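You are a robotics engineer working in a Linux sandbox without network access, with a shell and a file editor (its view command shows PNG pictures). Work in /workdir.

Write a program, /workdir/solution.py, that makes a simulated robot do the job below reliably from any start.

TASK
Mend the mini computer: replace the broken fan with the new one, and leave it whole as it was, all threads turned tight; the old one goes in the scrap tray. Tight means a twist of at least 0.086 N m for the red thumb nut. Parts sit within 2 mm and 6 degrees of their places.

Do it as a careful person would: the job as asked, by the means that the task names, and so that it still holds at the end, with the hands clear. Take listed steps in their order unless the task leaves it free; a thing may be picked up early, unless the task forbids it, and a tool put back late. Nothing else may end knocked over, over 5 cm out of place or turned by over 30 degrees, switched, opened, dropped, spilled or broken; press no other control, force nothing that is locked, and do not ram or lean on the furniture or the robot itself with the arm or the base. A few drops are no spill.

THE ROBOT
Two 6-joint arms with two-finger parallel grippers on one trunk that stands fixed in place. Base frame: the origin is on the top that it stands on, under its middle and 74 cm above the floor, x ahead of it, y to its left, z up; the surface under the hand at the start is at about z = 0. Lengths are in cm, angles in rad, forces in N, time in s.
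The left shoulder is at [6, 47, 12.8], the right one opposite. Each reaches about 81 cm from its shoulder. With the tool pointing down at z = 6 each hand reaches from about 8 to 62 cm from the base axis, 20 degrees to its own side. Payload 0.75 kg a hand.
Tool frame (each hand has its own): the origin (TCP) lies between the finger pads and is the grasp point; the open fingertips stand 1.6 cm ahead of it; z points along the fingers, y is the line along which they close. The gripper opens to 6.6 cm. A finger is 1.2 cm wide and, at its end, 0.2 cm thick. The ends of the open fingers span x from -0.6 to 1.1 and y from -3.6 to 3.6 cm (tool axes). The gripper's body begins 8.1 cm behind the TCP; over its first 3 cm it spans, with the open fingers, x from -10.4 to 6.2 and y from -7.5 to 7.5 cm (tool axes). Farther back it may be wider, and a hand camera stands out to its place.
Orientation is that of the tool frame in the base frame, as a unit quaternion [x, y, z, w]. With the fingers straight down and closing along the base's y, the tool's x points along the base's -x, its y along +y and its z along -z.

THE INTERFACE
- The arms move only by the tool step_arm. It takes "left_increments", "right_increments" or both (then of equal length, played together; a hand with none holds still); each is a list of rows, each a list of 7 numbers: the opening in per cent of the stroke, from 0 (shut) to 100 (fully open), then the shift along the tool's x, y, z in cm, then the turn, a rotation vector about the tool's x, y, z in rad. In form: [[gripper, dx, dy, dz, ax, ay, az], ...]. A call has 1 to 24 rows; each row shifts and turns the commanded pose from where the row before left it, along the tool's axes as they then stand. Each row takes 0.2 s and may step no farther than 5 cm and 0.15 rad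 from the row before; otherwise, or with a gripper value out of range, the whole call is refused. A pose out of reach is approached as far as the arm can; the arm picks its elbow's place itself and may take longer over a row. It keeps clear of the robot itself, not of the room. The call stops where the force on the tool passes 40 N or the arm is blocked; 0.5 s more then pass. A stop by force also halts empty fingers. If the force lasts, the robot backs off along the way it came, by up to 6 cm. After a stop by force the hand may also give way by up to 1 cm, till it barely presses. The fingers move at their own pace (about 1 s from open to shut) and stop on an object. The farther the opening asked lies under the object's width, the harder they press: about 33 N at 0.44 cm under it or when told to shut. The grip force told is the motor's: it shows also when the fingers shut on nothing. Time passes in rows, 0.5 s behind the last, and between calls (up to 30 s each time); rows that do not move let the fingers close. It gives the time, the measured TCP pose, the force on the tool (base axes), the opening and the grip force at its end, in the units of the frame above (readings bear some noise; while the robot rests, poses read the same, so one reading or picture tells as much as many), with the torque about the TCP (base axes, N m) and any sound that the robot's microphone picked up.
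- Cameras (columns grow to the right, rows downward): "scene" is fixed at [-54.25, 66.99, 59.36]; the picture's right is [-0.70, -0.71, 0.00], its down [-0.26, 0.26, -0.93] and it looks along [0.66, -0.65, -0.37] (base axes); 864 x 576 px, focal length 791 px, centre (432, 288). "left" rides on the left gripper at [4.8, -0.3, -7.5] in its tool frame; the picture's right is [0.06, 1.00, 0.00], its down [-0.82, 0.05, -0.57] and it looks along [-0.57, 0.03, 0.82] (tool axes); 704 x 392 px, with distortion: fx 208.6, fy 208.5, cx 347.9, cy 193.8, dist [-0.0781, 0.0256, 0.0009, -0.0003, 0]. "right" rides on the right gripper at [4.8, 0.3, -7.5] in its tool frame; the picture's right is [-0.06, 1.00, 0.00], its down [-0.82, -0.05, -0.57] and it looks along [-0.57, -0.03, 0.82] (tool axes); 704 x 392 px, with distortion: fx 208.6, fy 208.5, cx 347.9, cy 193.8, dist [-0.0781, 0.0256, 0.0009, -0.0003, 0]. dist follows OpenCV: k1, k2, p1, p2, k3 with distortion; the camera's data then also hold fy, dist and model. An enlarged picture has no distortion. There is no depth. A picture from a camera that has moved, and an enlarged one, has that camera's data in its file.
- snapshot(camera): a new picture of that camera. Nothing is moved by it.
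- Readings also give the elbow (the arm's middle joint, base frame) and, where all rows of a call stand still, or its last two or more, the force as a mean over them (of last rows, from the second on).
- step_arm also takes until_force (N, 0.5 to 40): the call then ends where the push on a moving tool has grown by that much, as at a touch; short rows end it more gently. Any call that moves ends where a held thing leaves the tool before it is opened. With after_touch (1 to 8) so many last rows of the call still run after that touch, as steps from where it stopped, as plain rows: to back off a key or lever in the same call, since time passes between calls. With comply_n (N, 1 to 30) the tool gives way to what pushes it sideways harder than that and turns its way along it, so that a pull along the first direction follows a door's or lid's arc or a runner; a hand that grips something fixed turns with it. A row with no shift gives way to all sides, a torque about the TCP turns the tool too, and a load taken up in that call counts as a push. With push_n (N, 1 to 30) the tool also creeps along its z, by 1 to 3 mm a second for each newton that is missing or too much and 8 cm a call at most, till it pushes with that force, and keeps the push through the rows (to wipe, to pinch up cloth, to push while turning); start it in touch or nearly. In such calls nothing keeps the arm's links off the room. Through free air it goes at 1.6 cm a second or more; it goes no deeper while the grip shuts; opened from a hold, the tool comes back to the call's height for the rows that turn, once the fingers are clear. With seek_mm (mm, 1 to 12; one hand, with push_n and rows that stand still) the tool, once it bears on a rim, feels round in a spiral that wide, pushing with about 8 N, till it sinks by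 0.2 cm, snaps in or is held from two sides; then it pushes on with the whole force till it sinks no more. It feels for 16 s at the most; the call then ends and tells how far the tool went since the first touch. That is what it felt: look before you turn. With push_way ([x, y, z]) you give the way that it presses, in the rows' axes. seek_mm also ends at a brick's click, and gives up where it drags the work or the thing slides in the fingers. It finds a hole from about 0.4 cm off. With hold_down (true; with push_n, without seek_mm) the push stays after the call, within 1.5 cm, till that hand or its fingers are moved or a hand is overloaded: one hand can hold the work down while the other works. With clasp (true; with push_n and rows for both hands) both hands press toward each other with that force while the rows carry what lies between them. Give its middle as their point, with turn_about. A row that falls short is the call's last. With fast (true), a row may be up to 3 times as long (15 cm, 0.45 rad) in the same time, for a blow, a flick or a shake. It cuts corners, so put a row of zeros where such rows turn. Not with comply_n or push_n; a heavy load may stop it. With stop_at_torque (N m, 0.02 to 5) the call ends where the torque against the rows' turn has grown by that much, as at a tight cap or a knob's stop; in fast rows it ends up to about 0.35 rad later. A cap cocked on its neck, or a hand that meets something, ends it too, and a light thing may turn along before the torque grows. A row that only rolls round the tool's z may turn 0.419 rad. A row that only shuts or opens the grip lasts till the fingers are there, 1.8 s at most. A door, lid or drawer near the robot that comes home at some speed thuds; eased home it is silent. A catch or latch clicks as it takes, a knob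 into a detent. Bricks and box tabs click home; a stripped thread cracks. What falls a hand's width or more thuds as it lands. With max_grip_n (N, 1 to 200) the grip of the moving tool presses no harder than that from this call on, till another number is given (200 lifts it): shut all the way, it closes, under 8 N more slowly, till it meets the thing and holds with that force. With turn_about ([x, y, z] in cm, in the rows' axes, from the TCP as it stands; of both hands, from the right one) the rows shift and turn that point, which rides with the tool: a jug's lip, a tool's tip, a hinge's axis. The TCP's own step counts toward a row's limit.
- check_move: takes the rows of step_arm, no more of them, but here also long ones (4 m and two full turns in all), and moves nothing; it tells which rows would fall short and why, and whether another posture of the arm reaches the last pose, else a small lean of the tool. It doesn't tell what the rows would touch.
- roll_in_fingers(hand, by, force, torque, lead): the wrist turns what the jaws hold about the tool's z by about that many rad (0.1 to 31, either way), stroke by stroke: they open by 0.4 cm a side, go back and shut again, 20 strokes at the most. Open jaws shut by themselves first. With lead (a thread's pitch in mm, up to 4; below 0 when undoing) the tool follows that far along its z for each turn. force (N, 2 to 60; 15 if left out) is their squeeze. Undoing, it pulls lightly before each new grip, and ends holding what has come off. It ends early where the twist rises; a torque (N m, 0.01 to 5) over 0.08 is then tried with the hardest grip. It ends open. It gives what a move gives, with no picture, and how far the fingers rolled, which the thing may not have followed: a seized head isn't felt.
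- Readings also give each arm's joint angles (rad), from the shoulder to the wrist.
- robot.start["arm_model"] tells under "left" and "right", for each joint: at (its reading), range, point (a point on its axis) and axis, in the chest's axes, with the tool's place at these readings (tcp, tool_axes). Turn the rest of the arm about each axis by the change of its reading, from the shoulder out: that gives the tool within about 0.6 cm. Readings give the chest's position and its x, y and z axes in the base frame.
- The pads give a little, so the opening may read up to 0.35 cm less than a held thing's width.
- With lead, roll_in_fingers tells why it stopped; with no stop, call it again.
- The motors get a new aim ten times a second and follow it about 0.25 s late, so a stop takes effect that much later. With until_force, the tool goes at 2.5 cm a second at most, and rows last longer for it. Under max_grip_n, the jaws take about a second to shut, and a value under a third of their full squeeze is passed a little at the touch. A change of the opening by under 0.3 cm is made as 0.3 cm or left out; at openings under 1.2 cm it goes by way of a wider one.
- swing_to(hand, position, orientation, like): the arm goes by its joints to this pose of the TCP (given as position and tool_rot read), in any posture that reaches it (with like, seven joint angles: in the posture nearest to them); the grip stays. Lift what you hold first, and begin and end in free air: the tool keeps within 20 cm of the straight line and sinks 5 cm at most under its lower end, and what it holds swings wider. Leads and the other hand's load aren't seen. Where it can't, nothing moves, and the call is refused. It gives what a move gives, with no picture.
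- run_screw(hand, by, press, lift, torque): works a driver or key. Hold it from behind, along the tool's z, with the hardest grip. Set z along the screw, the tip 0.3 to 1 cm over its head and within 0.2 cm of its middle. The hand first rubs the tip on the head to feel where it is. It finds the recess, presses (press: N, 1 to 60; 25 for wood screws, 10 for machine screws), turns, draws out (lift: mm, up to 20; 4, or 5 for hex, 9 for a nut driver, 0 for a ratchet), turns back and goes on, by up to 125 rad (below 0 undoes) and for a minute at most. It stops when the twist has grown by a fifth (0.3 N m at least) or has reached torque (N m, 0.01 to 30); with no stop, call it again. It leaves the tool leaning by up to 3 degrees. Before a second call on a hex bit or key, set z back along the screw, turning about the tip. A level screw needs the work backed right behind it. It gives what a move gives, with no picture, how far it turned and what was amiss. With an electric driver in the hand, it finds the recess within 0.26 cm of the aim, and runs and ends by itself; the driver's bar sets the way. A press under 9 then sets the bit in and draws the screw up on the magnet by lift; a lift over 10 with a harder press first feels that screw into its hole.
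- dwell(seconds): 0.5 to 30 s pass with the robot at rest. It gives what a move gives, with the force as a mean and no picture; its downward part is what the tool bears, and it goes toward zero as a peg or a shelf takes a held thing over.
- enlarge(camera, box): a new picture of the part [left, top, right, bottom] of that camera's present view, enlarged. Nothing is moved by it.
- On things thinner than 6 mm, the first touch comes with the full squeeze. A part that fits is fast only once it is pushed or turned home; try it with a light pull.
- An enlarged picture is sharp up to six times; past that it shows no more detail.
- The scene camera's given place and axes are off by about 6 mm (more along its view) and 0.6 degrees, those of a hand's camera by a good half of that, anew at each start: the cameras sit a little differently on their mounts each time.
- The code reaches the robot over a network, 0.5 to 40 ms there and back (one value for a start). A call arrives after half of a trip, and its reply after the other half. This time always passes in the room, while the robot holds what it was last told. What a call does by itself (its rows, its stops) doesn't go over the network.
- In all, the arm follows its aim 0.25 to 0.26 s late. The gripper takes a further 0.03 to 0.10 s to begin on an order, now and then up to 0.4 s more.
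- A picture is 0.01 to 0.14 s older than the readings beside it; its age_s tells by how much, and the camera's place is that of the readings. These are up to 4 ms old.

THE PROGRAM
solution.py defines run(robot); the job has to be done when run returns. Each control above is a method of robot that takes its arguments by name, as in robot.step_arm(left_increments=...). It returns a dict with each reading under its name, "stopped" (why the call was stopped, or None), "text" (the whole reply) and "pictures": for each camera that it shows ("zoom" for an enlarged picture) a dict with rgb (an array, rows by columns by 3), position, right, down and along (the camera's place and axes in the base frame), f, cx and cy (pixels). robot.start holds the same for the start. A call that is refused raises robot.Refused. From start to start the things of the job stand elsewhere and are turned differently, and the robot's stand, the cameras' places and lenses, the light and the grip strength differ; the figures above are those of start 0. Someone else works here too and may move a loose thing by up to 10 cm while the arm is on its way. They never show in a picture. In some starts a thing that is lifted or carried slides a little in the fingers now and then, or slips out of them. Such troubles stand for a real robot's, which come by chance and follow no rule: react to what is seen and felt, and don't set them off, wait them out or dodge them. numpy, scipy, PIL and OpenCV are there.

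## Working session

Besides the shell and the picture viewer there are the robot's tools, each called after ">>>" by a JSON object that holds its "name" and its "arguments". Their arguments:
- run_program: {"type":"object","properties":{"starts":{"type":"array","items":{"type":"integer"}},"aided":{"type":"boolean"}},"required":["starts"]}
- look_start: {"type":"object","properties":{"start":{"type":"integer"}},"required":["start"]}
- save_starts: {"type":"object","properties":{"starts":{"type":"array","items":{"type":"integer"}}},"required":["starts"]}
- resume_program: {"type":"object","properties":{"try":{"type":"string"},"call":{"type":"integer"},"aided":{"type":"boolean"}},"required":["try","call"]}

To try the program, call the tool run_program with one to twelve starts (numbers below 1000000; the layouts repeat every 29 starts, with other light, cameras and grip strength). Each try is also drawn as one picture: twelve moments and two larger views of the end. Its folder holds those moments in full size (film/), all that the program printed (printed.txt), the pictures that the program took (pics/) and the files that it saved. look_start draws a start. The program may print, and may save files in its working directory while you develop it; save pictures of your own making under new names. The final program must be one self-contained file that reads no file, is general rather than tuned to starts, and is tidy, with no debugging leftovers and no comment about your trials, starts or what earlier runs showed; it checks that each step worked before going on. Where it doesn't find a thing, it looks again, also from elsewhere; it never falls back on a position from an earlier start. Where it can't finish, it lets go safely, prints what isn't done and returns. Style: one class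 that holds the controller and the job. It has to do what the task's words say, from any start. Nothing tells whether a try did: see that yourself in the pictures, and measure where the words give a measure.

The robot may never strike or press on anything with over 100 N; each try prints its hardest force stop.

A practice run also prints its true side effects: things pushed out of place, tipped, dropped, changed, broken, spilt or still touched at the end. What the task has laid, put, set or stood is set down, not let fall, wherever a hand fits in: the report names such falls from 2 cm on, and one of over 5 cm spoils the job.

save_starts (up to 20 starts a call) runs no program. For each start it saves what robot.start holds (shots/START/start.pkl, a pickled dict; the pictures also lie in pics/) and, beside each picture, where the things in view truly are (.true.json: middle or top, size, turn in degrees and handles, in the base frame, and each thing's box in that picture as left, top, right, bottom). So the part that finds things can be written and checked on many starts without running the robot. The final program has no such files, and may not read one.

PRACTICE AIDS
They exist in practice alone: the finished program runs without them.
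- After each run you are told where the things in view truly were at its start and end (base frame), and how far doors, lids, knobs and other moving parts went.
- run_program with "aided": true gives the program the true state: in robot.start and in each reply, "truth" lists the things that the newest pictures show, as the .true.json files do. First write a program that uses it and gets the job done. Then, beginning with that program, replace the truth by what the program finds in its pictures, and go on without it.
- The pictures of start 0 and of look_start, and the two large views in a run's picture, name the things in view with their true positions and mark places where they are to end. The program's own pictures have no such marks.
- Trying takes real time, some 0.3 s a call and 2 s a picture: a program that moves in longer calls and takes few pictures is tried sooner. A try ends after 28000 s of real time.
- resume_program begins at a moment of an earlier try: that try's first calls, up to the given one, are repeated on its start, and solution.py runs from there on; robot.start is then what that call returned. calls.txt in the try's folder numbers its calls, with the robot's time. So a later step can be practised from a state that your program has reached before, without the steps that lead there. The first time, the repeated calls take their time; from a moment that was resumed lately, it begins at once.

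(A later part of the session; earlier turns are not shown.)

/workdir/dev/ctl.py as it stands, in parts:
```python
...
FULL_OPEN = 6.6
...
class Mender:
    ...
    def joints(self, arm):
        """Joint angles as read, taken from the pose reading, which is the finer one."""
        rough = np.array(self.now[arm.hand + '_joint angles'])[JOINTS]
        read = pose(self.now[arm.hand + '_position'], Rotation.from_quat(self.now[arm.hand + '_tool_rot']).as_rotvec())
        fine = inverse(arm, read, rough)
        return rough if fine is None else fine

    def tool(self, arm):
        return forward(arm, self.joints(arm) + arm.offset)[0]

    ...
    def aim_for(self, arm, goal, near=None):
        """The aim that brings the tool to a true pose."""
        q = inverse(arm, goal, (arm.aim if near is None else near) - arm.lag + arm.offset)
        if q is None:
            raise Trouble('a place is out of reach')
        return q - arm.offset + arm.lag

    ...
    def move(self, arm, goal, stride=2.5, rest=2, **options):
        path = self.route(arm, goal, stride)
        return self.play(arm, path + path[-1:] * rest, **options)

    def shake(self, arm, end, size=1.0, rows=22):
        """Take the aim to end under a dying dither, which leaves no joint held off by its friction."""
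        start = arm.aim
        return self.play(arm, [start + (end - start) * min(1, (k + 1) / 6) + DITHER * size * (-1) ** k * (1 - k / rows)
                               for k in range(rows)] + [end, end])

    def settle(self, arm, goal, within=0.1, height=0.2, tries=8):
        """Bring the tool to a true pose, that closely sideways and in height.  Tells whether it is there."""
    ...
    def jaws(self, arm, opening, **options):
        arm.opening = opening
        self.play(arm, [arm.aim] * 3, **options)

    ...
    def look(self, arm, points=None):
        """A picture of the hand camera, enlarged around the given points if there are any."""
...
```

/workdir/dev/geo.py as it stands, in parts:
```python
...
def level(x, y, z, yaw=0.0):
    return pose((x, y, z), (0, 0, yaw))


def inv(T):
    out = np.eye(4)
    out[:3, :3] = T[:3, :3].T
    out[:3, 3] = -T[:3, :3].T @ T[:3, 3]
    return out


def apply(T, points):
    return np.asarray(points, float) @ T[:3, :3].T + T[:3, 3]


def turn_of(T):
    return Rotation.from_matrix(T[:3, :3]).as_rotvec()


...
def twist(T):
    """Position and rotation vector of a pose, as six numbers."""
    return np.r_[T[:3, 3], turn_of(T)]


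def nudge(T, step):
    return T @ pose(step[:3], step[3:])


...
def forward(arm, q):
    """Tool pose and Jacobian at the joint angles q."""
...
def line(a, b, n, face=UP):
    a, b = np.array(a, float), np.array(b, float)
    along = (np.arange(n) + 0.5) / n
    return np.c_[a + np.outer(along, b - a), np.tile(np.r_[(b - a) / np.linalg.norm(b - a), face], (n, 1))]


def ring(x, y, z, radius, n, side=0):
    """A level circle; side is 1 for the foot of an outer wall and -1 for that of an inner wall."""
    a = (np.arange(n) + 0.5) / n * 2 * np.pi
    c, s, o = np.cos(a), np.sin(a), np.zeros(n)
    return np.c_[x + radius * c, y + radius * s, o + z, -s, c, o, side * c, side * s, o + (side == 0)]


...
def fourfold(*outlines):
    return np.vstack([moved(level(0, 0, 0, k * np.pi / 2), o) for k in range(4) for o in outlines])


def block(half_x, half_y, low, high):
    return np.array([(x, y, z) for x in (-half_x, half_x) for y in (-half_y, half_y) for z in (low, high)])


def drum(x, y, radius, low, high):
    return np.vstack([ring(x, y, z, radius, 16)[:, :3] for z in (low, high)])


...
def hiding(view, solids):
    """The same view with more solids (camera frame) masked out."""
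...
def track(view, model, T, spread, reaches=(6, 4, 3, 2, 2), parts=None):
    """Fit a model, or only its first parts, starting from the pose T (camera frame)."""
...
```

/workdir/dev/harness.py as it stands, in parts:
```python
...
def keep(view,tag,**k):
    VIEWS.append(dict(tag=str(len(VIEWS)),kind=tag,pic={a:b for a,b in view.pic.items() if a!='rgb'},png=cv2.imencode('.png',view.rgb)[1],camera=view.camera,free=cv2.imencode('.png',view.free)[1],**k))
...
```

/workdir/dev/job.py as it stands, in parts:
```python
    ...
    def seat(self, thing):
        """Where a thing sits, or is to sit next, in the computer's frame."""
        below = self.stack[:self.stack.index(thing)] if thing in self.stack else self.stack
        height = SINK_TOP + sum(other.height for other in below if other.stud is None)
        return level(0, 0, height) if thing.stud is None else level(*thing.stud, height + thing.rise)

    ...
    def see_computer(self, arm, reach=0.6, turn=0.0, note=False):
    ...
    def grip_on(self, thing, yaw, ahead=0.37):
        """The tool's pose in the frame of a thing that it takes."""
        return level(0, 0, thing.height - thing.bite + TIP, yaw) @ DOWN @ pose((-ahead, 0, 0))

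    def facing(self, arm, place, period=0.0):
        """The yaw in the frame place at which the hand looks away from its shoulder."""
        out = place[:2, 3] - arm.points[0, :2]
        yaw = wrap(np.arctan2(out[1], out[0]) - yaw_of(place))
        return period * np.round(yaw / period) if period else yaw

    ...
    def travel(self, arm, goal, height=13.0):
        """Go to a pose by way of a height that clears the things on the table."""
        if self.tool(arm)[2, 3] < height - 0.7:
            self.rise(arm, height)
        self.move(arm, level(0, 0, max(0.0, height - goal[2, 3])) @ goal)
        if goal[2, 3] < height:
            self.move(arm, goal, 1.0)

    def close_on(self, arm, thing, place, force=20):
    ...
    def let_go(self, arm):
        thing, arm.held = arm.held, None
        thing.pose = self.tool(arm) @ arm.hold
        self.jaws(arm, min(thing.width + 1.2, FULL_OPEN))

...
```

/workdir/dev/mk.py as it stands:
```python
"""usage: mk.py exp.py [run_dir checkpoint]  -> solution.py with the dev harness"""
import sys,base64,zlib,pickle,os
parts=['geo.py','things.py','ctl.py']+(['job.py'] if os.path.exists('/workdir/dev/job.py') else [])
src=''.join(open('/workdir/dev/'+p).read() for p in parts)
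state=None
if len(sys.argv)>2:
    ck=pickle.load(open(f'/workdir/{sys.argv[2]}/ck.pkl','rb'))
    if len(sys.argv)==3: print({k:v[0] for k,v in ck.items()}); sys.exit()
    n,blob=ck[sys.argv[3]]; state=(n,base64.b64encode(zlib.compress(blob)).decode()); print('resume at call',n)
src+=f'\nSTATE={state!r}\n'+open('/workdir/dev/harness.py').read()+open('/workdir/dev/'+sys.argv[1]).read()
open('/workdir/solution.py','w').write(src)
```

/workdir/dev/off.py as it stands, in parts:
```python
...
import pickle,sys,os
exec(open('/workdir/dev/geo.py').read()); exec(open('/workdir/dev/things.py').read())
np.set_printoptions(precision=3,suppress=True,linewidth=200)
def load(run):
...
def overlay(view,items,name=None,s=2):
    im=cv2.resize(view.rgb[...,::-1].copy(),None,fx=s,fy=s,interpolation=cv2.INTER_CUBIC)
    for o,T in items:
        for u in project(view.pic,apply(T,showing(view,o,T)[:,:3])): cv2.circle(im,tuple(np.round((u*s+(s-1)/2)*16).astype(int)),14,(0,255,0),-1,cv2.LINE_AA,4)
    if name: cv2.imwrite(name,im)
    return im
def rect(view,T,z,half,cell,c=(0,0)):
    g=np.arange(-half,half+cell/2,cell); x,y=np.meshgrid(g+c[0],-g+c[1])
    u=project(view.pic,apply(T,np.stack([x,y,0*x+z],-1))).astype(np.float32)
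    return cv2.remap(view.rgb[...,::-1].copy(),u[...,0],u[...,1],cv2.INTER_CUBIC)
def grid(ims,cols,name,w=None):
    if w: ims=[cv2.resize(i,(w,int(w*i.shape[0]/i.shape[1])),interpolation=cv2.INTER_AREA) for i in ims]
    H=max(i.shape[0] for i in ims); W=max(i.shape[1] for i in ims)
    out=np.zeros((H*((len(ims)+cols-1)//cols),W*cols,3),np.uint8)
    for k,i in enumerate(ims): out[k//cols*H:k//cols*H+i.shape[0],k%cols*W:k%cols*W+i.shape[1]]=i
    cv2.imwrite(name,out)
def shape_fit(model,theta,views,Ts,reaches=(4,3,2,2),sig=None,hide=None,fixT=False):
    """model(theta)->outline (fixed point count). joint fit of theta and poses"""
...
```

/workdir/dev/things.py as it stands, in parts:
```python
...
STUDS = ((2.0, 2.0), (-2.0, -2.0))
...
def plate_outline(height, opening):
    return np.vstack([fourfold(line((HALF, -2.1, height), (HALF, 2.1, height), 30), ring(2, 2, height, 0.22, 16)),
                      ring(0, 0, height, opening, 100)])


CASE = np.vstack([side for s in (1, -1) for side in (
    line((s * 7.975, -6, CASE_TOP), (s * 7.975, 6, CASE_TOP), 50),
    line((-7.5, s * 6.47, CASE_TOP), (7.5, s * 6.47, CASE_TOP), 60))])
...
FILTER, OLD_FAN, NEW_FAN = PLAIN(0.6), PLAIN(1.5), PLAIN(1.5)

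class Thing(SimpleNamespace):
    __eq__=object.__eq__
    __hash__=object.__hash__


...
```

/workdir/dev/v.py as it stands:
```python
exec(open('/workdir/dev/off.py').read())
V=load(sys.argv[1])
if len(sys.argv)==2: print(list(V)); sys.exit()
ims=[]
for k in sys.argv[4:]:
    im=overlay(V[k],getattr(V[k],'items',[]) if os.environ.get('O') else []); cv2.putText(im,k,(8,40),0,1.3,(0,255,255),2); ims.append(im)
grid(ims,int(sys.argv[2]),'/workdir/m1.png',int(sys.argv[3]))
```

```bash
cd /workdir; cat runs/018_start13/printed.txt | cut -c1-220; ls runs/018_start13 runs/018_start13/film; python3 dev/v.py 018_start13 2 900 1 2 7 8
```

```text
 pc 0 0.96 [22.519  8.713  7.813] [-105.112    0.053]
  settle 2 [-1.2  1.5  0.  -0.2  0.   0.2]
 pc 1 0.88 [22.516  8.689  7.813] [-105.061    0.113]
  settle 12 [ 0.1  0.   0.4 -0.1  0.  -0.1]
  shut 4.94 9.8 [ 0.311 -0.054 -0.278]
== ff [-0.33  0.88  0.39]
0.25 [ 0.6 -0.2  2.1  0.   0.2 -0.1] [ 0.4 -0.2 -8. ] [-0.23, -0.09, 0.01]
0.5 [ 0.7 -0.1  3.7  0.2  0.3  0. ] [ 1.2 -1.5 -9.1] [-0.26, -0.09, -0.01]
0.75 [ 1.  -0.2  4.9  0.2  0.5  0. ] [  0.3  -0.1 -10.7] [-0.2, -0.06, -0.1]
1.0 [ 1.3 -0.7  6.7  0.4  0.6 -0. ] [  0.4  -1.6 -11.3] [-0.23, -0.14, -0.07]
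1.25 [ 2.4 -1.7  8.7  0.6  0.9  0.1] [  1.   -1.8 -12.2] [-0.13, -0.12, -0.04]
1.5 [ 2.8 -2.3 10.7  0.8  1.   0.1] [  1.2  -2.9 -13.4] [-0.14, -0.11, -0.01]
1.75 [ 4.1 -2.8 12.9  1.   1.3  0. ] [  0.1  -0.5 -14.2] [-0.14, -0.03, 0.01]
2.0 [ 4.6 -3.3 14.1  1.3  1.7 -0. ] [ -0.3   1.2 -15.2] [-0.07, -0.01, 0.03]
 load 2 0.8 [ 1.446  0.519 -1.971  2.714 -6.465  0.008]
PC moved 1.0 [-3.051 -4.383  1.006  0.044 -0.063  0.326]
back [ 0.9 -2.6 -2.5  0.3  0.1  0. ] [-3.8  7.6  7.7]
  tracking 0.5860655737704918
 pc 3 0.81 [22.301  8.839  7.84 ] [-105.197    0.5  ]
  settle 1 [-1.5  0.  -0.3 -0.1 -0.3  0.2]
 pc 4 0.82 [22.298  8.833  7.825] [-105.177    0.594]
  settle 1 [ 0.7  0.1 -0.2 -0.1  0.3 -0.2]
  shut 4.94 9.8 [ 0.375 -0.367 -0.124]
== shake.5 [-0.88  1.72  0.29]
0.25 [ 1.1 -0.3  2.1  0.1  0.2  0. ] [-0.2  0.6 -3.2] [-0.06, -0.11, 0.02]
0.5 [ 1.2  0.1  4.5  0.2  0.1 -0.2] [ 2.  -2.6 -5. ] [-0.05, -0.07, -0.03]
0.75 [ 1.6 -0.3  6.3  0.4  0.3 -0. ] [ 0.8 -0.9 -6.7] [-0.21, -0.16, 0.02]
1.0 [ 2.1 -0.9  7.6  0.6  0.5  0. ] [ 1.4 -3.7 -6.8] [-0.1, -0.06, -0.01]
1.25 [ 2.4 -1.6  9.4  0.8  0.8 -0.2] [ 1.2 -3.8 -7.9] [-0.07, -0.01, 0.15]
1.5 [ 3.3 -2.4 11.4  1.   1.1 -0.3] [ -0.5  -1.5 -12.1] [-0.2, -0.12, 0.12]
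1.75 [ 4.7 -4.  13.2  1.5  1.6  0.2] [  0.   -0.3 -11.7] [-0.07, -0.05, 0.06]
2.0 [ 4.9 -3.9 15.3  1.4  1.6  0.1] [ -0.2   0.9 -13. ] [-0.16, -0.09, 0.0]
 load 5 0.54 [ 0.704  0.613 -0.25   4.272 -2.033  0.864]
PC moved 1.0 [-3.442 -3.88   0.155  0.306 -0.528  0.591]
back [ 2.2 -2.7 -0.5  0.6  0.4  0.1] [-1.3  2.8  9.9]
  tracking 0.4326530612244898
 pc 6 0.84 [22.132  9.126  7.81 ] [-105.004    0.634]
  settle 2 [ 0.6  0.3  0.8  0.1 -0.1 -0.2]
 pc 7 0.84 [22.106  9.114  7.799] [-105.036    0.662]
  settle 1 [ 0.  -0.1 -0.9 -0.   0.1 -0.1]
  shut 4.94 9.8 [-0.394  0.584 -0.054]
== shake1 [ 0.24 -1.62 -0.04]
0.25 [-0.2 -0.   0.8  0.   0.  -0.3] [-2.2  1.  -5.8] [-0.21, -0.05, 0.1]
0.5 [-0.4 -0.2  3.2  0.1  0.1  0.1] [ 0.6 -3.3  0. ] [-0.03, 0.08, 0.01]
0.75 [-0.5 -0.2  5.   0.1  0.1  0. ] [ 0.3 -2.7 -0.2] [-0.03, -0.05, 0.07]
1.0 [-0.4 -0.7  5.9  0.4  0.3 -0.1] [-0.5 -2.3 -7.9] [-0.11, -0.08, 0.08]
1.25 [ 0.5 -2.7  7.5  0.8  0.7 -0.1] [-1.4 -0.1 -9.4] [-0.1, -0.08, 0.18]
1.5 [ 1.6 -3.2  9.1  0.9  0.8  0.2] [ -1.9   3.5 -12.3] [-0.16, 0.0, 0.04]
1.75 [ 1.3 -3.  10.7  0.8  1.2  0.4] [ 0.8 -2.3 -9.7] [-0.03, -0.06, -0.06]
2.0 [ 2.2 -4.3 11.9  1.2  1.5  0.2] [  0.4  -2.1 -10.2] [0.09, 0.06, 0.13]
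 load 8 0.28 [ 0.923 -0.012 -2.05  -0.58  -0.995  1.259]
PC moved 1.0 [-4.294 -3.672  0.334  0.521 -0.317  0.634]
back [ 0.3 -3.2 -3.1  0.4  0.1 -0. ] [-2.1  2.9  9.1]
  tracking 0.27755102040816326
 pc 9 0.84 [21.89   9.523  7.82 ] [-104.89     0.804]
  settle 1 [ 0.  -0.   0.   0.1 -0.1 -0.1]
 pc 10 0.81 [21.887  9.554  7.811] [-104.826    0.889]
  settle 3 [-0.2 -0.2  0.2 -0.1  0.   0.2]
  shut 4.94 10.0 [ 0.212 -0.14   0.25 ]
== plain [ 1.54 -3.47 -0.09]
0.25 [ 0.1 -0.4  2.9 -0.   0.1  0.3] [-0.1 -1.3 -3.8] [-0.25, -0.07, 0.03]
0.5 [ 0.4 -0.3  5.1 -0.   0.1  0.3] [ 1.2 -3.2 -4.7] [-0.24, -0.08, 0.03]
0.75 [ 0.4 -0.2  6.9 -0.   0.3  0.3] [ 1.9 -3.6 -5.9] [-0.2, -0.16, 0.02]
1.0 [ 1.  -0.4  8.3  0.1  0.4  0.3] [ 1.2 -3.1 -7. ] [-0.18, -0.21, 0.03]
1.25 [ 1.7 -1.1 10.2  0.4  0.7  0.3] [ 1.9 -4.2 -9.8] [-0.23, -0.18, -0.03]
1.5 [ 2.7 -1.9 11.9  0.7  1.   0.3] [  0.8  -2.4 -11.2] [-0.16, -0.12, -0.03]
1.75 [ 4.  -3.  14.   0.9  1.3  0.3] [  0.7  -2.8 -12.5] [-0.11, -0.12, -0.02]
2.0 [ 4.6 -3.4 16.   1.1  1.4  0.2] [ -0.1   0.5 -13.9] [-0.13, -0.04, 0.04]
 load 11 0.75 [ 1.177  0.571 -0.592  3.023 -6.374  0.396]
PC moved 1.0 [-3.936 -2.721  0.075  0.639 -0.523  0.608]
back [ 2.2 -2.8 -0.8  0.4  0.1  0.1] [-0.9  2.7  7.8]
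runs/018_start13:
calls.txt
ck.pkl
film
film.png
pics
printed.txt
solution.py
views.pkl

runs/018_start13/film:
00_0s.png
01_28s.png
02_64s.png
03_86s.png
04_110s.png
05_168s.png
06_211s.png
07_306s.png
08_389s.png
09_485s.png
10_674s.png
11_741s.png
```

View /workdir/m1.png

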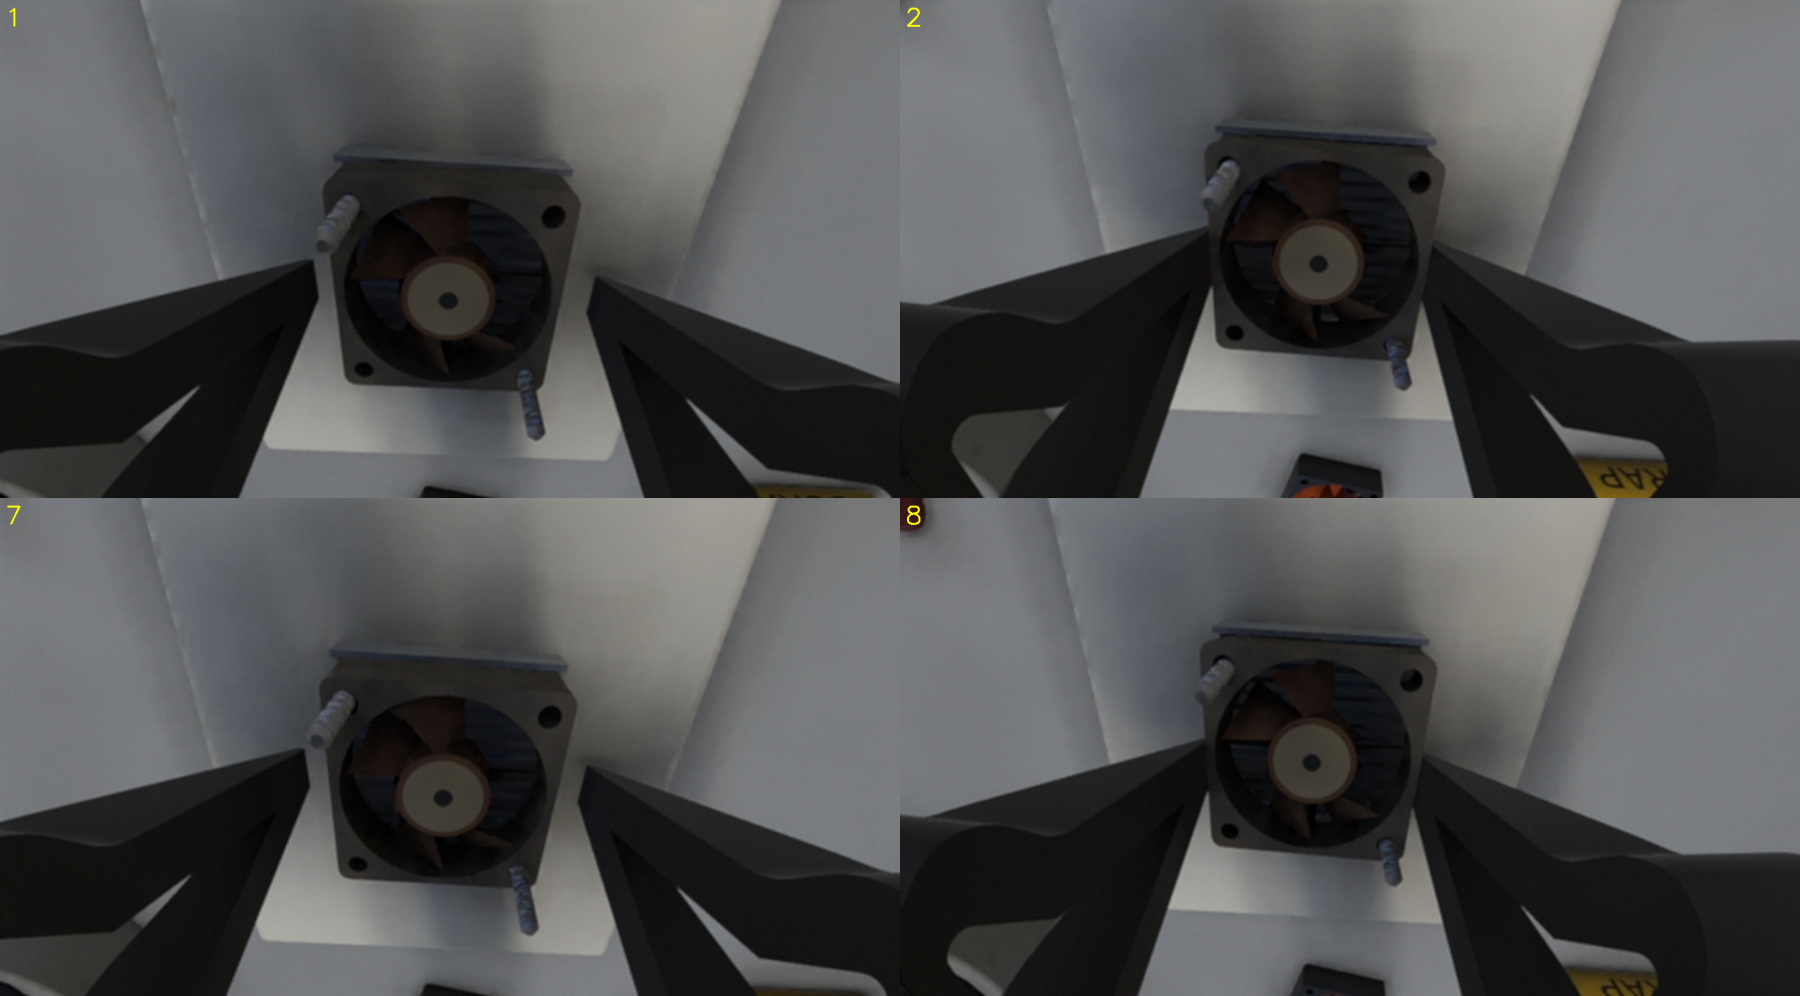

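```bash
cd /workdir; cat > dev/c1.py <<'EOF'
exec(open('/workdir/dev/off.py').read())
V=load('017_start13')
print([(k,v.kind) for k,v in V.items() if int(k)>22])
ims=[]
for k,v in V.items():
    if v.kind=='tour':
        z=7.3 if int(k)<38 else 6.7
        im=rect(v,v.T,z,3.2,.016); im=np.clip(im*1.8,0,255).astype(np.uint8); cv2.putText(im,k,(5,25),0,.8,(0,255,255),2); ims.append(im)
grid(ims,5,'m1.png')
EOF
python3 dev/c1.py; cat shots/13/pics/000_left.true.json | head -c 2500
```

```text
[('23', 'load'), ('24', 'pc'), ('25', 'pc'), ('26', 'load'), ('27', 'pc'), ('28', 'tour'), ('29', 'pc'), ('30', 'tour'), ('31', 'pc'), ('32', 'tour'), ('33', 'pc'), ('34', 'tour'), ('35', 'pc'), ('36', 'tour'), ('37', 'pc'), ('38', 'pc'), ('39', 'load'), ('40', 'pc'), ('41', 'tour'), ('42', 'pc'), ('43', 'tour'), ('44', 'pc'), ('45', 'tour'), ('46', 'pc'), ('47', 'tour'), ('48', 'pc'), ('49', 'tour'), ('50', 'pc'), ('51', 'pc'), ('52', 'load'), ('53', 'pc')]
{"time_s": 0.0, "things": [{"name": "mini computer", "centre": [22.1, 8.7, 4.4], "size": [16.0, 13.0, 8.8], "yaw": -104.0, "tilt": 0, "foot_top_z": [0.0, 8.8], "box": [169, -47, 319, 95]}, {"name": "new fan", "centre": [18.7, -8.7, 0.8], "size": [5.0, 5.0, 1.5], "yaw": -28.0, "tilt": 0, "foot_top_z": [0.0, 1.5], "box": [45, -67, 132, 5]}, {"name": "dust filter", "centre": [22.1, 8.7, 7.0], "size": [5.0, 5.0, 0.6], "yaw": -104.0, "tilt": 0, "foot_top_z": [6.7, 7.3], "box": [212, -16, 260, 53]}, {"name": "finger guard", "centre": [22.1, 8.7, 7.5], "size": [5.0, 5.0, 0.5], "yaw": -104.0, "tilt": 0, "foot_top_z": [7.3, 7.8], "box": [207, -16, 258, 54]}, {"name": "red thumb nut", "centre": [20.6, 11.2, 8.3], "size": [1.6, 1.6, 1.1], "yaw": -104.0, "tilt": 0, "foot_top_z": [7.8, 8.9], "box": [240, -3, 259, 17]}, {"name": "red thumb nut",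 "centre": [23.5, 6.3, 8.3], "size": [1.6, 1.6, 1.1], "yaw": -104.0, "tilt": 0, "foot_top_z": [7.8, 8.9], "box": [202, 26, 222, 43]}, {"name": "broken fan", "centre": [22.1, 8.7, 5.9], "size": [5.0, 5.0, 1.5], "yaw": -104.0, "tilt": 0, "foot_top_z": [5.2, 6.7], "box": [215, -14, 264, 53]}, {"name": "scrap tray", "top": [34.9, -15.4, 0.4], "size": [10.0, 12.0], "yaw": 165.0}, {"name": "scrap tray", "centre": [34.9, -15.4, 1.4], "size": [11.0, 13.0, 2.8], "yaw": 165.0, "tilt": 0, "foot_top_z": [0.0, 2.8], "box": [35, 43, 174, 144]}, {"name": "leaflet", "centre": [55.8, 5.5, 13.3], "size": [42.0, 19.3, 26.5], "yaw": -89.0, "tilt": 0, "foot_top_z": [0.0, 26.5], "box": [133, 157, 354, 329]}]}
```

View /workdir/m1.png

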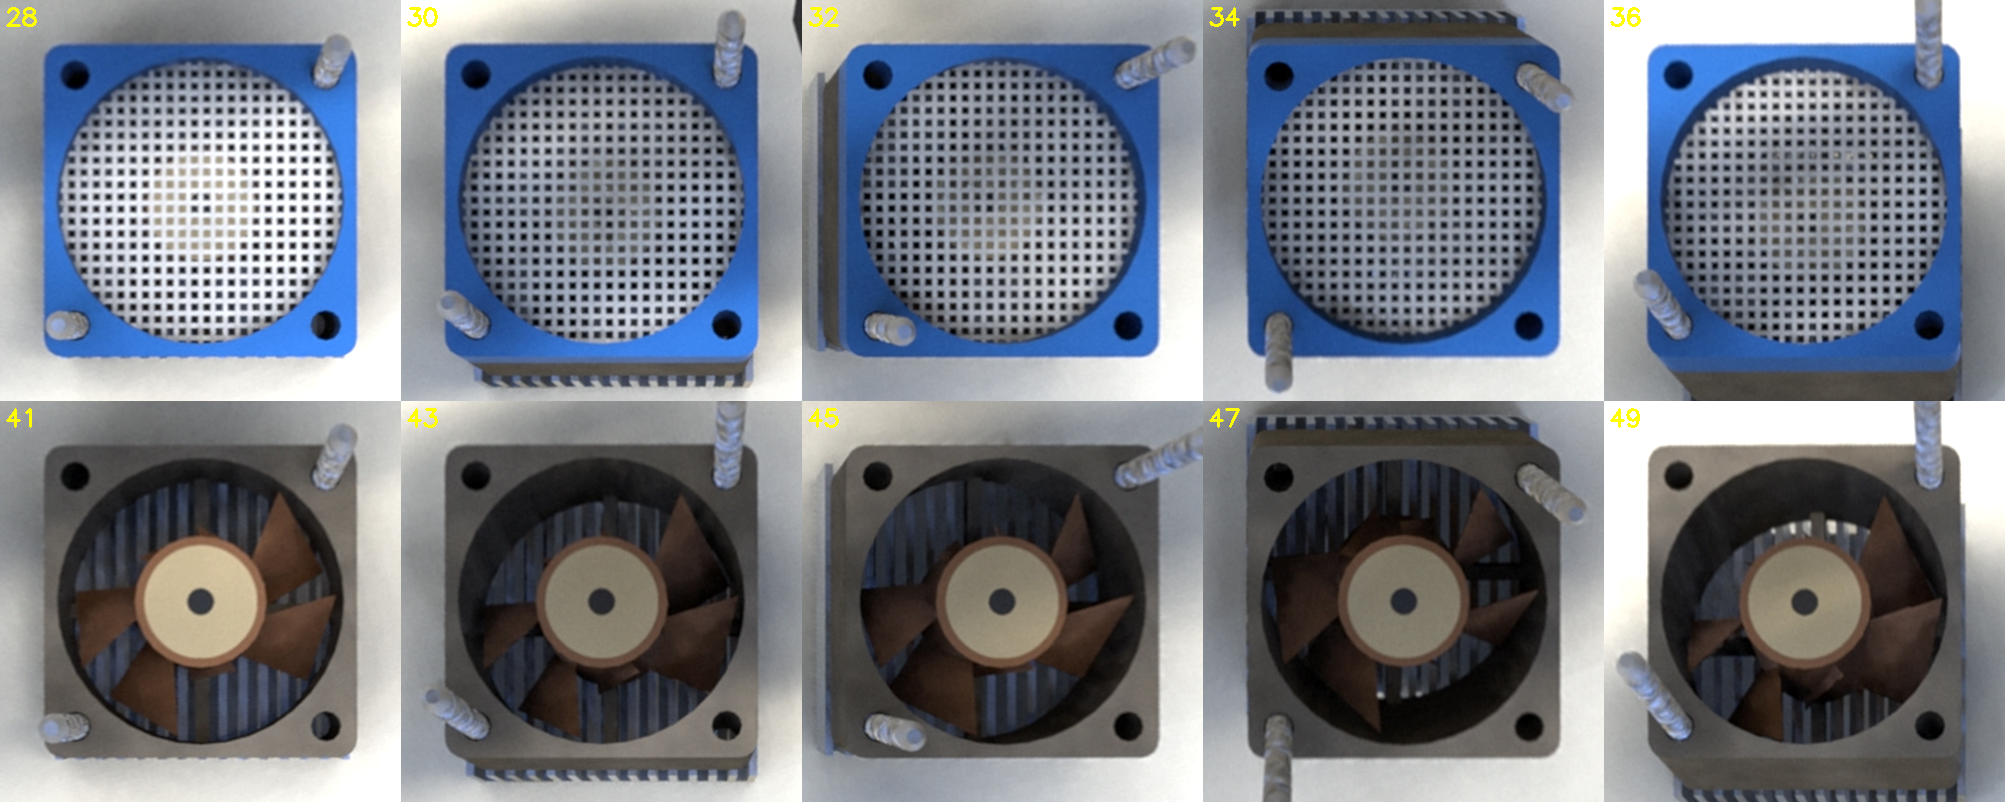

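```bash
cd /workdir; cat > dev/c2.py <<'EOF'
exec(open('/workdir/dev/off.py').read())
V=load('017_start13')
def sq(h,half,c): return fourfold(line((half,-2.1,h),(half,2.1,h),30),ring(2,2,h,c,16))
hide=lambda top:(lambda v,T:hiding(v,[apply(T,drum(x,y,.22,top,8.8)) for x,y in STUDS]))
vs=[V[str(k)] for k in(28,30,32,34,36)]
shape_fit(lambda t:np.vstack([sq(7.3,t[0],t[1]),ring(0,0,7.3,t[2],100)]),[2.5,.22,2.27],vs,[v.T for v in vs],hide=hide(7.3))
vs=[V[str(k)] for k in(41,43,45,47,49)]
shape_fit(lambda t:np.vstack([sq(6.7,t[0],t[1]),ring(0,0,6.7,t[2],100),ring(0,0,t[3],t[4],60),ring(0,0,t[3],t[5],16),ring(0,0,t[7],t[6],60)]),[2.5,.22,2.27,6.68,.9,.22,1.04,6.66],vs,[v.T for v in vs],hide=hide(6.7))
EOF
python3 dev/c2.py
```

```text
theta [2.498 0.222 2.288] median px 0.13
theta [2.5   0.222 2.281 6.669 0.907 0.204 1.055 6.645] median px 0.11
```

```bash
cd /workdir; python3 - <<'EOF'
s=open('dev/things.py').read()
a=s.index('PLAIN ='); b=s.index('class Thing')
s=s[:a]+'''FILTER = plate_outline(0.6, 2.285)
FAN = np.vstack([plate_outline(1.5, 2.28), ring(0, 0, 1.47, 0.905, 48), ring(0, 0, 1.47, 0.2, 12)])
OLD_FAN = NEW_FAN = FAN


'''+s[b:]
open('dev/things.py','w').write(s)
EOF
cat > dev/c3.py <<'EOF'
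exec(open('/workdir/dev/off.py').read())
V=load('018_start13')
ims=[]
for k in '1 2 4 5 7 8 10 11'.split():
    v=V[k]
    pc0=V[str(int(k)-1)].camera@V[str(int(k)-1)].T if v.kind=='load' else v.camera@v.T
    C=SimpleNamespace(height=4,parts=[(CASE,[block(2.9,2.9,4,9)])])
    P,s=track(v,C,inv(v.camera)@pc0,(.5,.5,1,.05,.05,.05),(16,12,8,5,3,2))
    best=(0,None)
    for dz in np.arange(0,1,.15):
        F=SimpleNamespace(height=1.5,parts=[(FAN,[drum(x,y,.25,1.5,3.6-dz) for x,y in STUDS])])
        T,s2=track(v,F,P@level(0,0,5.2+dz),(.3,.3,.3,.1,.1,.05),(8,6,4,3,2,2))
        if s2>best[0]: best=(s2,T)
    s2,T=best
    print(k,round(s,2),round(s2,2),'fan in pc',(twist(inv(P@level(0,0,5.95))@T@level(0,0,.75))*[10,10,10,57,57,57]).round(2),'pc tilt',np.degrees(turn_of(inv(pc0)@v.camera@P)).round(2))
    ims.append(overlay(v,[(CASE,P),(FAN,T)]))
grid(ims[:4],2,'m1.png',900)
EOF
python3 dev/c3.py
```

```text
1 0.93 0.94 fan in pc [ 0.17  0.04 -0.25  0.12  0.18  0.01] pc tilt [ 0.04 -0.01  0.05]
2 1.0 0.95 fan in pc [-1.18  1.02  3.19  1.36 -5.02 -0.36] pc tilt [ 0.04 -0.06  0.33]
4 0.98 0.95 fan in pc [ 1.04  0.25  0.33  1.02  0.88 -0.37] pc tilt [ 0.35 -0.65  0.46]
5 1.0 0.94 fan in pc [-0.38  0.25  3.38  2.05 -4.97 -0.38] pc tilt [ 0.31 -0.53  0.59]
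7 0.96 0.96 fan in pc [ 0.74  0.25  0.07  0.11  1.06 -0.49] pc tilt [ 0.45 -0.43  0.48]
8 1.0 0.94 fan in pc [ 0.13  0.01  3.9   3.   -4.96 -0.37] pc tilt [ 0.52 -0.32  0.64]
10 1.0 0.96 fan in pc [ 0.82  0.54  0.29  0.12  1.51 -0.17] pc tilt [ 0.7  -0.58  0.43]
11 1.0 0.92 fan in pc [-0.2  -0.    3.4   1.06 -4.9  -0.35] pc tilt [ 0.64 -0.53  0.61]
```

```bash
cd /workdir
cat > dev/x8.py <<'EOF'
LOG=[]
def both(m,L,guess):
    v=m.look(L,apply(m.pc,block(5,5,4,9)))
    C=SimpleNamespace(height=4,parts=[(CASE,[block(2.9,2.9,4,9)])])
    P,s=track(v,C,inv(v.camera)@m.pc,(.5,.5,1,.05,.05,.05),(16,12,8,5,3,2))
    best=(0,None)
    h=(inv(P)@inv(L.mount)@L.hold)[2,3]
    for dz in (0,-.15,-.3):
        F=SimpleNamespace(height=1.5,parts=[(FAN,[drum(x,y,.25,1.5,max(1.51,8.8-h)) for x,y in STUDS])])
        T,s2=track(v,F,inv(L.mount)@L.hold@level(0,0,dz),(.3,.3,.3,.1,.1,.05),(8,6,4,3,2,2))
        if s2>best[0]: best=(s2,T)
    s2,T=best
    keep(v,'both',T=T,items=[(FAN,T),(CASE,P)])
    L.hold=L.mount@T
    S=[10,10,10,57,57,57]
    print('     ',len(VIEWS)-1,round(s,2),round(s2,2),'fan/pc',(twist(inv(P@level(0,0,5.95))@T@level(0,0,.75))*S).round(1),'fan/grip',(twist(inv(guess@level(0,0,.75))@L.hold@level(0,0,.75))*S).round(1),'pc',(twist(inv(m.pc)@v.camera@P)*S).round(1))
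def exp(m):
    L=arm=m.left; thing=m.old_fan; thing.parts=[(FAN,[])]; m.filter.parts=[(FILTER,[])]
    play=m.play
    def logged(arm,path,**k):
        r=play(arm,path,**k); LOG.append((arm.aim.copy(),m.joints(arm),forward(arm,m.joints(arm))[1],m.force(arm),m.now['left_wrist_torque'])); return r
    m.play=logged
    m.jaws(arm, FULL_OPEN)
    for mode,ahead,bite,force in (('loop',.37,1.2,200),('plain',0,1.2,200),('loop',0,.9,10),('plain',-.4,.9,10)):
        thing.bite=bite
        grip = m.seat(thing) @ m.grip_on(thing, m.facing(arm, m.pc, np.pi / 2),ahead)
        m.travel(arm, level(0, 0, 3.5) @ m.pc @ grip)
        m.see_computer(arm, 1.5, 0.1)
        m.move(arm, m.pc @ grip, 0.5); m.settle(arm, m.pc @ grip, 0.2, 0.2); m.see_computer(arm)
        m.settle(arm, m.pc @ grip, 0.07, 0.1, 20)
        m.close_on(arm, thing, m.pc @ m.seat(thing),force); h0=L.hold.copy()
        print('==',mode,ahead,bite,force,m.force(L)); both(m,L,h0)
        G=lambda h:m.pc@level(0,0,h)@grip
        fix=np.zeros(6)
        for h in np.arange(.35,2.2,.35):
            if mode=='plain': m.move(L,G(h),.1)
            else: m.shake(L,m.aim_for(L,nudge(G(h),fix)),.7,10)
            miss=twist(inv(G(h))@m.tool(L)); fix-=miss*[.8,.8,0,.8,.8,.8]
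            print(round(h,2),(miss*[10,10,10,57,57,57]).round(1),m.force(L).round(1),m.now['left_wrist_torque'])
            both(m,L,h0)
        m.move(L,G(-.3),.2); print('back',(twist(inv(G(0))@m.tool(L))*[10,10,10,57,57,57]).round(1),m.force(L).round(1))
        m.let_go(L); m.jaws(L,6.6)
    pickle.dump(LOG,open('log.pkl','wb'))
EOF
python3 dev/mk.py x8.py runs/017_start13 fa
```

```text
resume at call 211
```

>>> {"name": "resume_program", "arguments": {"try": "runs/017_start13", "call": 211, "aided": true}}

```text
start 13: the program ran to its end; ended at 799 s after 126 calls; force stops 0; side effects: none; picture: runs/019_start13/film.png
truly, at the start (base frame, cm): mini computer middle [22.1, 8.7, 4.4], turned -104.0 degrees; new fan middle [18.7, -8.7, 0.8], turned -28.0 degrees; dust filter middle [22.1, 8.7, 7.0], turned -104.0 degrees; finger guard middle [22.1, 8.7, 7.5], turned -104.0 degrees; red thumb nut middle [20.6, 11.2, 8.3], turned -104.0 degrees; red thumb nut middle [23.5, 6.3, 8.3], turned -104.0 degrees; broken fan middle [22.1, 8.7, 5.9], turned -104.0 degrees; scrap tray top [34.9, -15.4, 0.4], turned 165.0 degrees; scrap tray middle [34.9, -15.4, 1.4], turned 165.0 degrees; leaflet middle [55.8, 5.5, 13.3], turned -89.0 degrees
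truly, at the end (base frame, cm): mini computer middle [21.4, 9.9, 4.4], turned -103.0 degrees; new fan middle [18.7, -8.7, 0.8], turned -28.0 degrees; dust filter middle [31.6, 23.8, 0.3], turned -104.0 degrees; finger guard middle [21.5, 25.7, 0.3], turned -104.0 degrees; red thumb nut middle [9.5, 23.5, 0.6], turned -125.0 degrees; red thumb nut middle [9.6, 17.6, 0.6], turned -126.0 degrees; broken fan middle [21.5, 9.9, 6.3], turned -103.0 degrees; scrap tray top [34.9, -15.4, 0.4], turned 165.0 degrees; scrap tray middle [34.9, -15.4, 1.4], turned 165.0 degrees; leaflet middle [55.8, 5.5, 13.3], turned -89.0 degrees
   0.2] fan/grip [-0.2  0.2 -0.6  1.8 -3.8  0.6] pc [ 0.4  0.6 -2.5  0.1 -0.5  0.1]
1.4 [ 0.9 -2.2 10.4  0.5  0.8  0.1] [ 1.3 -3.3 -6. ] [0.01, 0.08, 0.03]
      24 1.0 0.9 fan/pc [ 0.9 -1.2  4.8  1.8 -4.7 -0.3] fan/grip [-0.2  0.2 -1.1  2.9 -5.9  0.6] pc [-1.7 -0.3 -2.5  0.5 -0.4  0.6]
1.75 [ 0.9 -2.  13.4  0.4  0.6  0.3] [ -0.9  -1.  -10.8] [0.01, -0.1, -0.02]
      25 1.0 0.89 fan/pc [ 0.8 -1.1  5.   2.1 -5.  -0.4] fan/grip [-0.3  0.3 -1.4  3.1 -5.9  0.5] pc [-1.6 -0.1 -2.4  0.5 -0.4  0.4]
2.1 [ 1.7 -1.3 15.4  0.2  0.4  0.1] [ -0.2   1.4 -11.1] [-0.05, -0.02, 0.01]
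      26 1.0 0.93 fan/pc [ 0.2 -0.7  5.6  3.2 -5.1 -0.5] fan/grip [-0.5  0.3 -2.2  4.2 -5.8  0. ] pc [-2.   0.5 -2.4  0.7 -0.4  0.1]
back [-0.2 -0.6 -2.7 -0.3 -0.3 -0.1] [-0.7  2.6  7.5]
  tracking 0.7708830548926014
 pc 27 0.8 [22.093  9.299  8.078] [-104.242    1.792]
  settle 1 [-0.5 -0.4  1.5  0.1 -0.1  0.1]
 pc 28 0.81 [22.065  9.286  8.068] [-104.311    1.659]
  settle 4 [ 0.4 -0.   0.3 -0.1  0.   0.1]
  shut 4.95 8.6 [-0.191  0.234 -0.043]
== plain -0.4 0.9 10 [-0.58  0.35  0.15]
      29 1.0 0.96 fan/pc [0.9 1.2 2.7 0.5 1.4 0.3] fan/grip [-0.6  0.2  0.3 -0.2  0.3  1. ] pc [-0.2 -1.3 -2.3 -0.5 -1.1  0.6]
0.35 [ 0.5 -0.   3.  -0.1  0.1  0.2] [ 0.4 -0.9 -2.7] [-0.24, -0.12, 0.01]
      30 1.0 0.96 fan/pc [-0.1  1.4  3.2  0.7  0.7  0.4] fan/grip [-0.5  0.3  0.1  0.4 -0.5  1.1] pc [ 0.8 -1.3 -2.2 -0.2 -1.2  0.6]
0.7 [ 1.1 -0.4  6.1  0.1  0.3  0.1] [ 0.8 -1.4 -3.7] [-0.19, -0.17, 0.04]
      31 1.0 0.96 fan/pc [-0.6  1.3  3.5  1.1  0.   0.4] fan/grip [-0.4  0.3 -0.2  1.  -1.5  1. ] pc [ 0.9 -1.8 -2.5 -0.3 -1.2  0.6]
1.05 [ 1.6 -0.8  8.3  0.4  0.5  0.1] [ 0.4 -0.6 -9.6] [-0.15, -0.17, 0.02]
      32 1.0 0.93 fan/pc [-1.2  1.1  4.3  1.9 -1.1  0.6] fan/grip [-0.3  0.3 -0.5  2.  -2.9  1.2] pc [ 0.9 -2.1 -2.4 -0.4 -1.2  0.6]
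1.4 [ 2.8 -1.8 10.4  0.7  1.   0.2] [ -0.4   0.6 -11.2] [-0.18, -0.15, 0.0]
      33 1.0 0.94 fan/pc [-1.5  1.1  5.2  2.6 -2.6  0.3] fan/grip [-0.3  0.4 -1.   3.1 -4.5  1.1] pc [-0.3 -3.  -2.3 -0.3 -1.   0.7]
1.75 [ 3.5 -2.5 13.1  1.1  1.3  0.1] [  0.7  -1.5 -12. ] [-0.2, -0.08, 0.01]
      34 1.0 0.91 fan/pc [-1.3  1.2  5.7  2.9 -3.5  0.1] fan/grip [-0.2  0.4 -1.4  3.9 -5.9  1. ] pc [-1.1 -3.6 -2.5 -0.1 -1.1  0.9]
2.1 [ 5.2 -3.5 15.8  1.3  1.7  0. ] [ -0.1  -0.2 -14.1] [-0.17, -0.07, 0.06]
      35 1.0 0.92 fan/pc [-1.4  1.4  6.   2.9 -3.7  0.1] fan/grip [-0.3  0.4 -1.7  4.5 -6.5  0.9] pc [-2.8 -4.7 -2.3  0.2 -1.2  0.8]
back [ 2.4 -2.8 -1.9  0.6  0.6  0.1] [-3.8  5.9  8.9]
```

```bash
cd /workdir; cat runs/019_start13/printed.txt | cut -c1-200 | head -62; python3 dev/v.py 019_start13 2 900 2 8 11 17
```

```text
 pc 0 0.97 [22.522  8.712  7.82 ] [-105.101    0.013]
  settle 1 [ 1.4  1.1  0.7 -0.3  0.2  0.1]
 pc 1 0.94 [22.507  8.693  7.797] [-105.16     0.173]
  settle 12 [-0.5  0.4  0.5 -0.1 -0.1  0. ]
  shut 4.89 33.1 [ 0.159 -0.129  0.   ]
== loop 0.37 1.2 200 [ 1.55 -2.18 -0.13]
      2 0.96 0.95 fan/pc [-0.3  0.4 -0.2  0.1  0.4  0.7] fan/grip [-0.1  0.1  0.2  0.1  0.4  0.9] pc [-0.1 -0.   0.5 -0.   0.1  0.2]
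0.35 [ 0.1 -0.4  4.2  0.1  0.1  0.2] [-0.1 -0.1 -3.7] [-0.29, -0.09, 0.01]
      3 0.98 0.99 fan/pc [-0.8  0.1 -0.2  0.1  0.4  0.8] fan/grip [-0.1  0.1  0.2  0.1  0.2  0.9] pc [-0.  -0.4  0.3 -0.1  0.  -0.1]
0.7 [ 0.3 -1.9  7.4  0.5  0.5 -0. ] [ 0.3 -0.7 -7.3] [-0.39, -0.11, 0.05]
      4 1.0 0.99 fan/pc [-1.1 -0.4  0.1 -0.1  0.5  0.5] fan/grip [-0.1  0.   0.2  0.2 -0.   0.9] pc [-0.  -1.9  0.3 -0.4  0.   0.5]
1.05 [ 1.8 -1.6 10.6  0.6  0.8 -0.2] [ 0.1 -3.9 -6. ] [-0.19, 0.04, -0.02]
      5 1.0 0.98 fan/pc [-2.7 -0.1  0.2 -0.   0.6  1.2] fan/grip [-0.1  0.1  0.2  0.2 -0.2  0.9] pc [-0.  -1.9  0.5 -0.4  0.  -0.1]
1.4 [ 1.2 -1.3 13.3  0.3  0.6  0.1] [ 2.  -3.4 -4.5] [-0.03, -0.01, 0.06]
      6 0.98 0.96 fan/pc [-2.   0.2  0.6  0.2  0.3  1. ] fan/grip [-0.1  0.1  0.2  0.2 -0.3  0.8] pc [-0.  -1.8  0.8 -0.3  0.  -0.3]
1.75 [ 1.   0.2 14.2 -0.1  0.1 -0. ] [  0.9  -2.8 -12.5] [-0.25, -0.02, 0.07]
      7 0.96 0.94 fan/pc [-1.7  1.7  1.8  0.6 -0.   0.7] fan/grip [-0.2  0.1  0.3  0.3 -0.2  0.9] pc [ 0.  -1.7  2.3 -0.3 -0.   0.2]
2.1 [ 0.4  0.5 13.3 -0.1  0.1 -0.1] [  1.2  -2.8 -11.6] [-0.27, -0.11, 0.04]
      8 0.87 0.96 fan/pc [-1.6  2.8  3.5  0.7 -1.6  0.5] fan/grip [-0.1  0.1  0.2  0.2 -0.5  0.8] pc [-0.9 -2.8  4.9 -0.5  1.3  0.5]
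back [ 1.2 -1.9 -1.5  0.3  0.1 -0. ] [-0.9  2.6  6.2]
  tracking 0.5155131264916468
 pc 9 0.8 [22.412  8.948  8.033] [-104.39     1.369]
  settle 2 [ 0.4 -0.1  1.2  0.2  0.2 -0.2]
  tracking 0.766497461928934
 pc 10 0.77 [22.386  8.933  7.997] [-104.487    1.115]
  settle 9 [ 0.4 -0.2  0.6 -0.   0.   0. ]
  shut 4.88 33.2 [-0.002 -0.    -0.101]
== plain 0 1.2 200 [-0.02  1.03 -0.49]
      11 0.98 0.94 fan/pc [-0.6 -0.4  2.   0.6 -0.5  0.7] fan/grip [-0.3  0.1  0.3  0.7  0.2  0.3] pc [-0.5  0.4 -1.6  0.1  0.7 -0.3]
0.35 [ 0.4 -0.1  4.  -0.   0.  -0.1] [ 0.8 -2.  -6. ] [-0.32, -0.14, -0.01]
      12 0.98 0.94 fan/pc [-0.6 -0.4  1.9  0.6 -0.5  0.7] fan/grip [-0.3  0.1  0.3  0.7  0.1  0.3] pc [-0.4  0.5 -1.6  0.1  0.6 -0.4]
0.7 [ 3.  -1.7  7.7  0.5  0.8 -0. ] [-0.3  0.9 -8.6] [-0.33, -0.15, 0.0]
      13 1.0 0.96 fan/pc [-3.3 -0.5  1.7  0.5  0.4  0.8] fan/grip [-0.3  0.1  0.3  0.8  0.1  0.3] pc [-0.4 -1.6 -1.5 -0.3  0.5 -0.5]
1.05 [ 3.5 -2.2 10.6  0.6  1.  -0. ] [-0.6  1.4 -9.9] [-0.33, -0.15, 0.02]
      14 1.0 0.96 fan/pc [-3.9 -0.4  1.8  0.5  0.5  0.8] fan/grip [-0.3  0.1  0.3  0.7  0.1  0.3] pc [-0.4 -2.3 -0.9 -0.4  0.5 -0.5]
1.4 [ 4.5 -2.7 13.1  1.   1.3 -0.1] [  0.4   0.1 -10.7] [-0.31, -0.17, 0.04]
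      15 1.0 0.96 fan/pc [-5.   0.2  2.1  0.4  0.7  0.5] fan/grip [-0.3  0.1  0.3  0.7  0.   0.3] pc [-0.5 -3.7 -0.3 -0.7  0.7 -0.1]
1.75 [ 4.9 -3.1 15.   1.2  1.6 -0.1] [  0.2  -0.4 -13.5] [-0.31, -0.17, -0.02]
      16 0.96 0.95 fan/pc [-5.5  0.7  2.4  0.4  0.5  0.4] fan/grip [-0.3  0.1  0.3  0.7 -0.   0.3] pc [-0.7 -4.8  0.9 -0.9  1.   0. ]
2.1 [ 4.3 -2.7 15.6  1.1  1.7 -0.1] [  0.5  -1.1 -13.7] [-0.29, -0.15, -0.03]
      17 0.96 0.97 fan/pc [-5.2  1.6  3.3  0.7 -0.2  0.2] fan/grip [-0.3  0.1  0.3  0.8 -0.1  0.3] pc [-1.2 -5.5  3.  -1.   1.8  0.3]
back [ 1.8 -2.7  0.3  0.5  0.5 -0.2] [-1.1  2.2  6.4]
  tracking 0.5023809523809524
 pc 18 0.8 [22.217  9.181  8.087] [-104.113    1.65 ]
  settle 1 [ 0.7  0.2 -1.4 -0.1  0.3  0.1]
  tracking 0.7587064676616916
 pc 19 0.75 [22.196  9.166  8.068] [-104.065    1.634]
  settle 3 [ 0.1  0.6 -0.2 -0.1 -0.  -0.2]
  shut 4.94 8.6 [-0.478 -0.426 -0.07 ]
== loop 0 0.9 10 [ 0.28 -0.46 -0.02]
      20 0.98 0.95 fan/pc [ 0.3 -0.9  2.2  0.5 -0.1  0.6] fan/grip [-0.4  0.2 -0.2  0.9 -0.3  0.4] pc [ 0.3  1.6 -2.4  0.3 -0.5 -0.2]
0.35 [-0.4  0.1  3.4  0.3  0.1 -0.1] [ 1.3 -3.1 -3.9] [-0.23, -0.05, 0.02]
      21 1.0 0.94 fan/pc [ 0.1 -1.   2.2  0.3  0.   0.6] fan/grip [-0.4  0.2 -0.2  0.9 -0.5  0.4] pc [ 0.3  1.6 -2.5  0.3 -0.4 -0.3]
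0.7 [-0.  -0.4  6.1  0.   0.1  0. ] [ 1.6 -4.  -4.3] [-0.26, -0.08, 0.08]
      22 1.0 0.93 fan/pc [-0.1 -1.3  2.8  0.9 -1.1  0.5] fan/grip [-0.3  0.2 -0.3  1.3 -1.5  0.5] pc [ 0.3  1.4 -2.5  0.2 -0.4 -0.3]
1.05 [ 0.7 -1.1  8.6  0.4  0.3  0.1] [ 2.1 -5.4 -5.4] [-0.16, -0.15, 0.05]
      23 1.0 0.95 fan/pc [-0.7 -1.5  3.6  1.2 -3.   0.2] fan/grip [-0.2  0.2 -0.6  1.8 -3.8  0.6] pc [ 0.4  0.6 -2.5  0.1 -0.5  0.1]
1.4 [ 0.9 -2.2 10.4  0.5  0.8  0.1] [ 1.3 -3.3 -6. ] [0.01, 0.08, 0.03]
      24 1.0 0.9 fan/pc [ 0.9 -1.2  4.8  1.8 -4.7 -0.3] fan/grip [-0.2  0.2 -1.1  2.9 -5.9  0.6] pc [-1.7 -0.3 -2.5  0.5 -0.4  0.6]
1.75 [ 0.9 -2.  13.4  0.4  0.6  0.3] [ -0.9  -1.  -10.8] [0.01, -0.1, -0.02]
      25 1.0 0.89 fan/pc [ 0.8 -1.1  5.   2.1 -5.  -0.4] fan/grip [-0.3  0.3 -1.4  3.1 -5.9  0.5] pc [-1.6 -0.1 -2.4  0.5 -0.4  0.4]
2.1 [ 1.7 -1.3 15.4  0.2  0.4  0.1] [ -0.2   1.4 -11.1] [-0.05, -0.02, 0.01]
```

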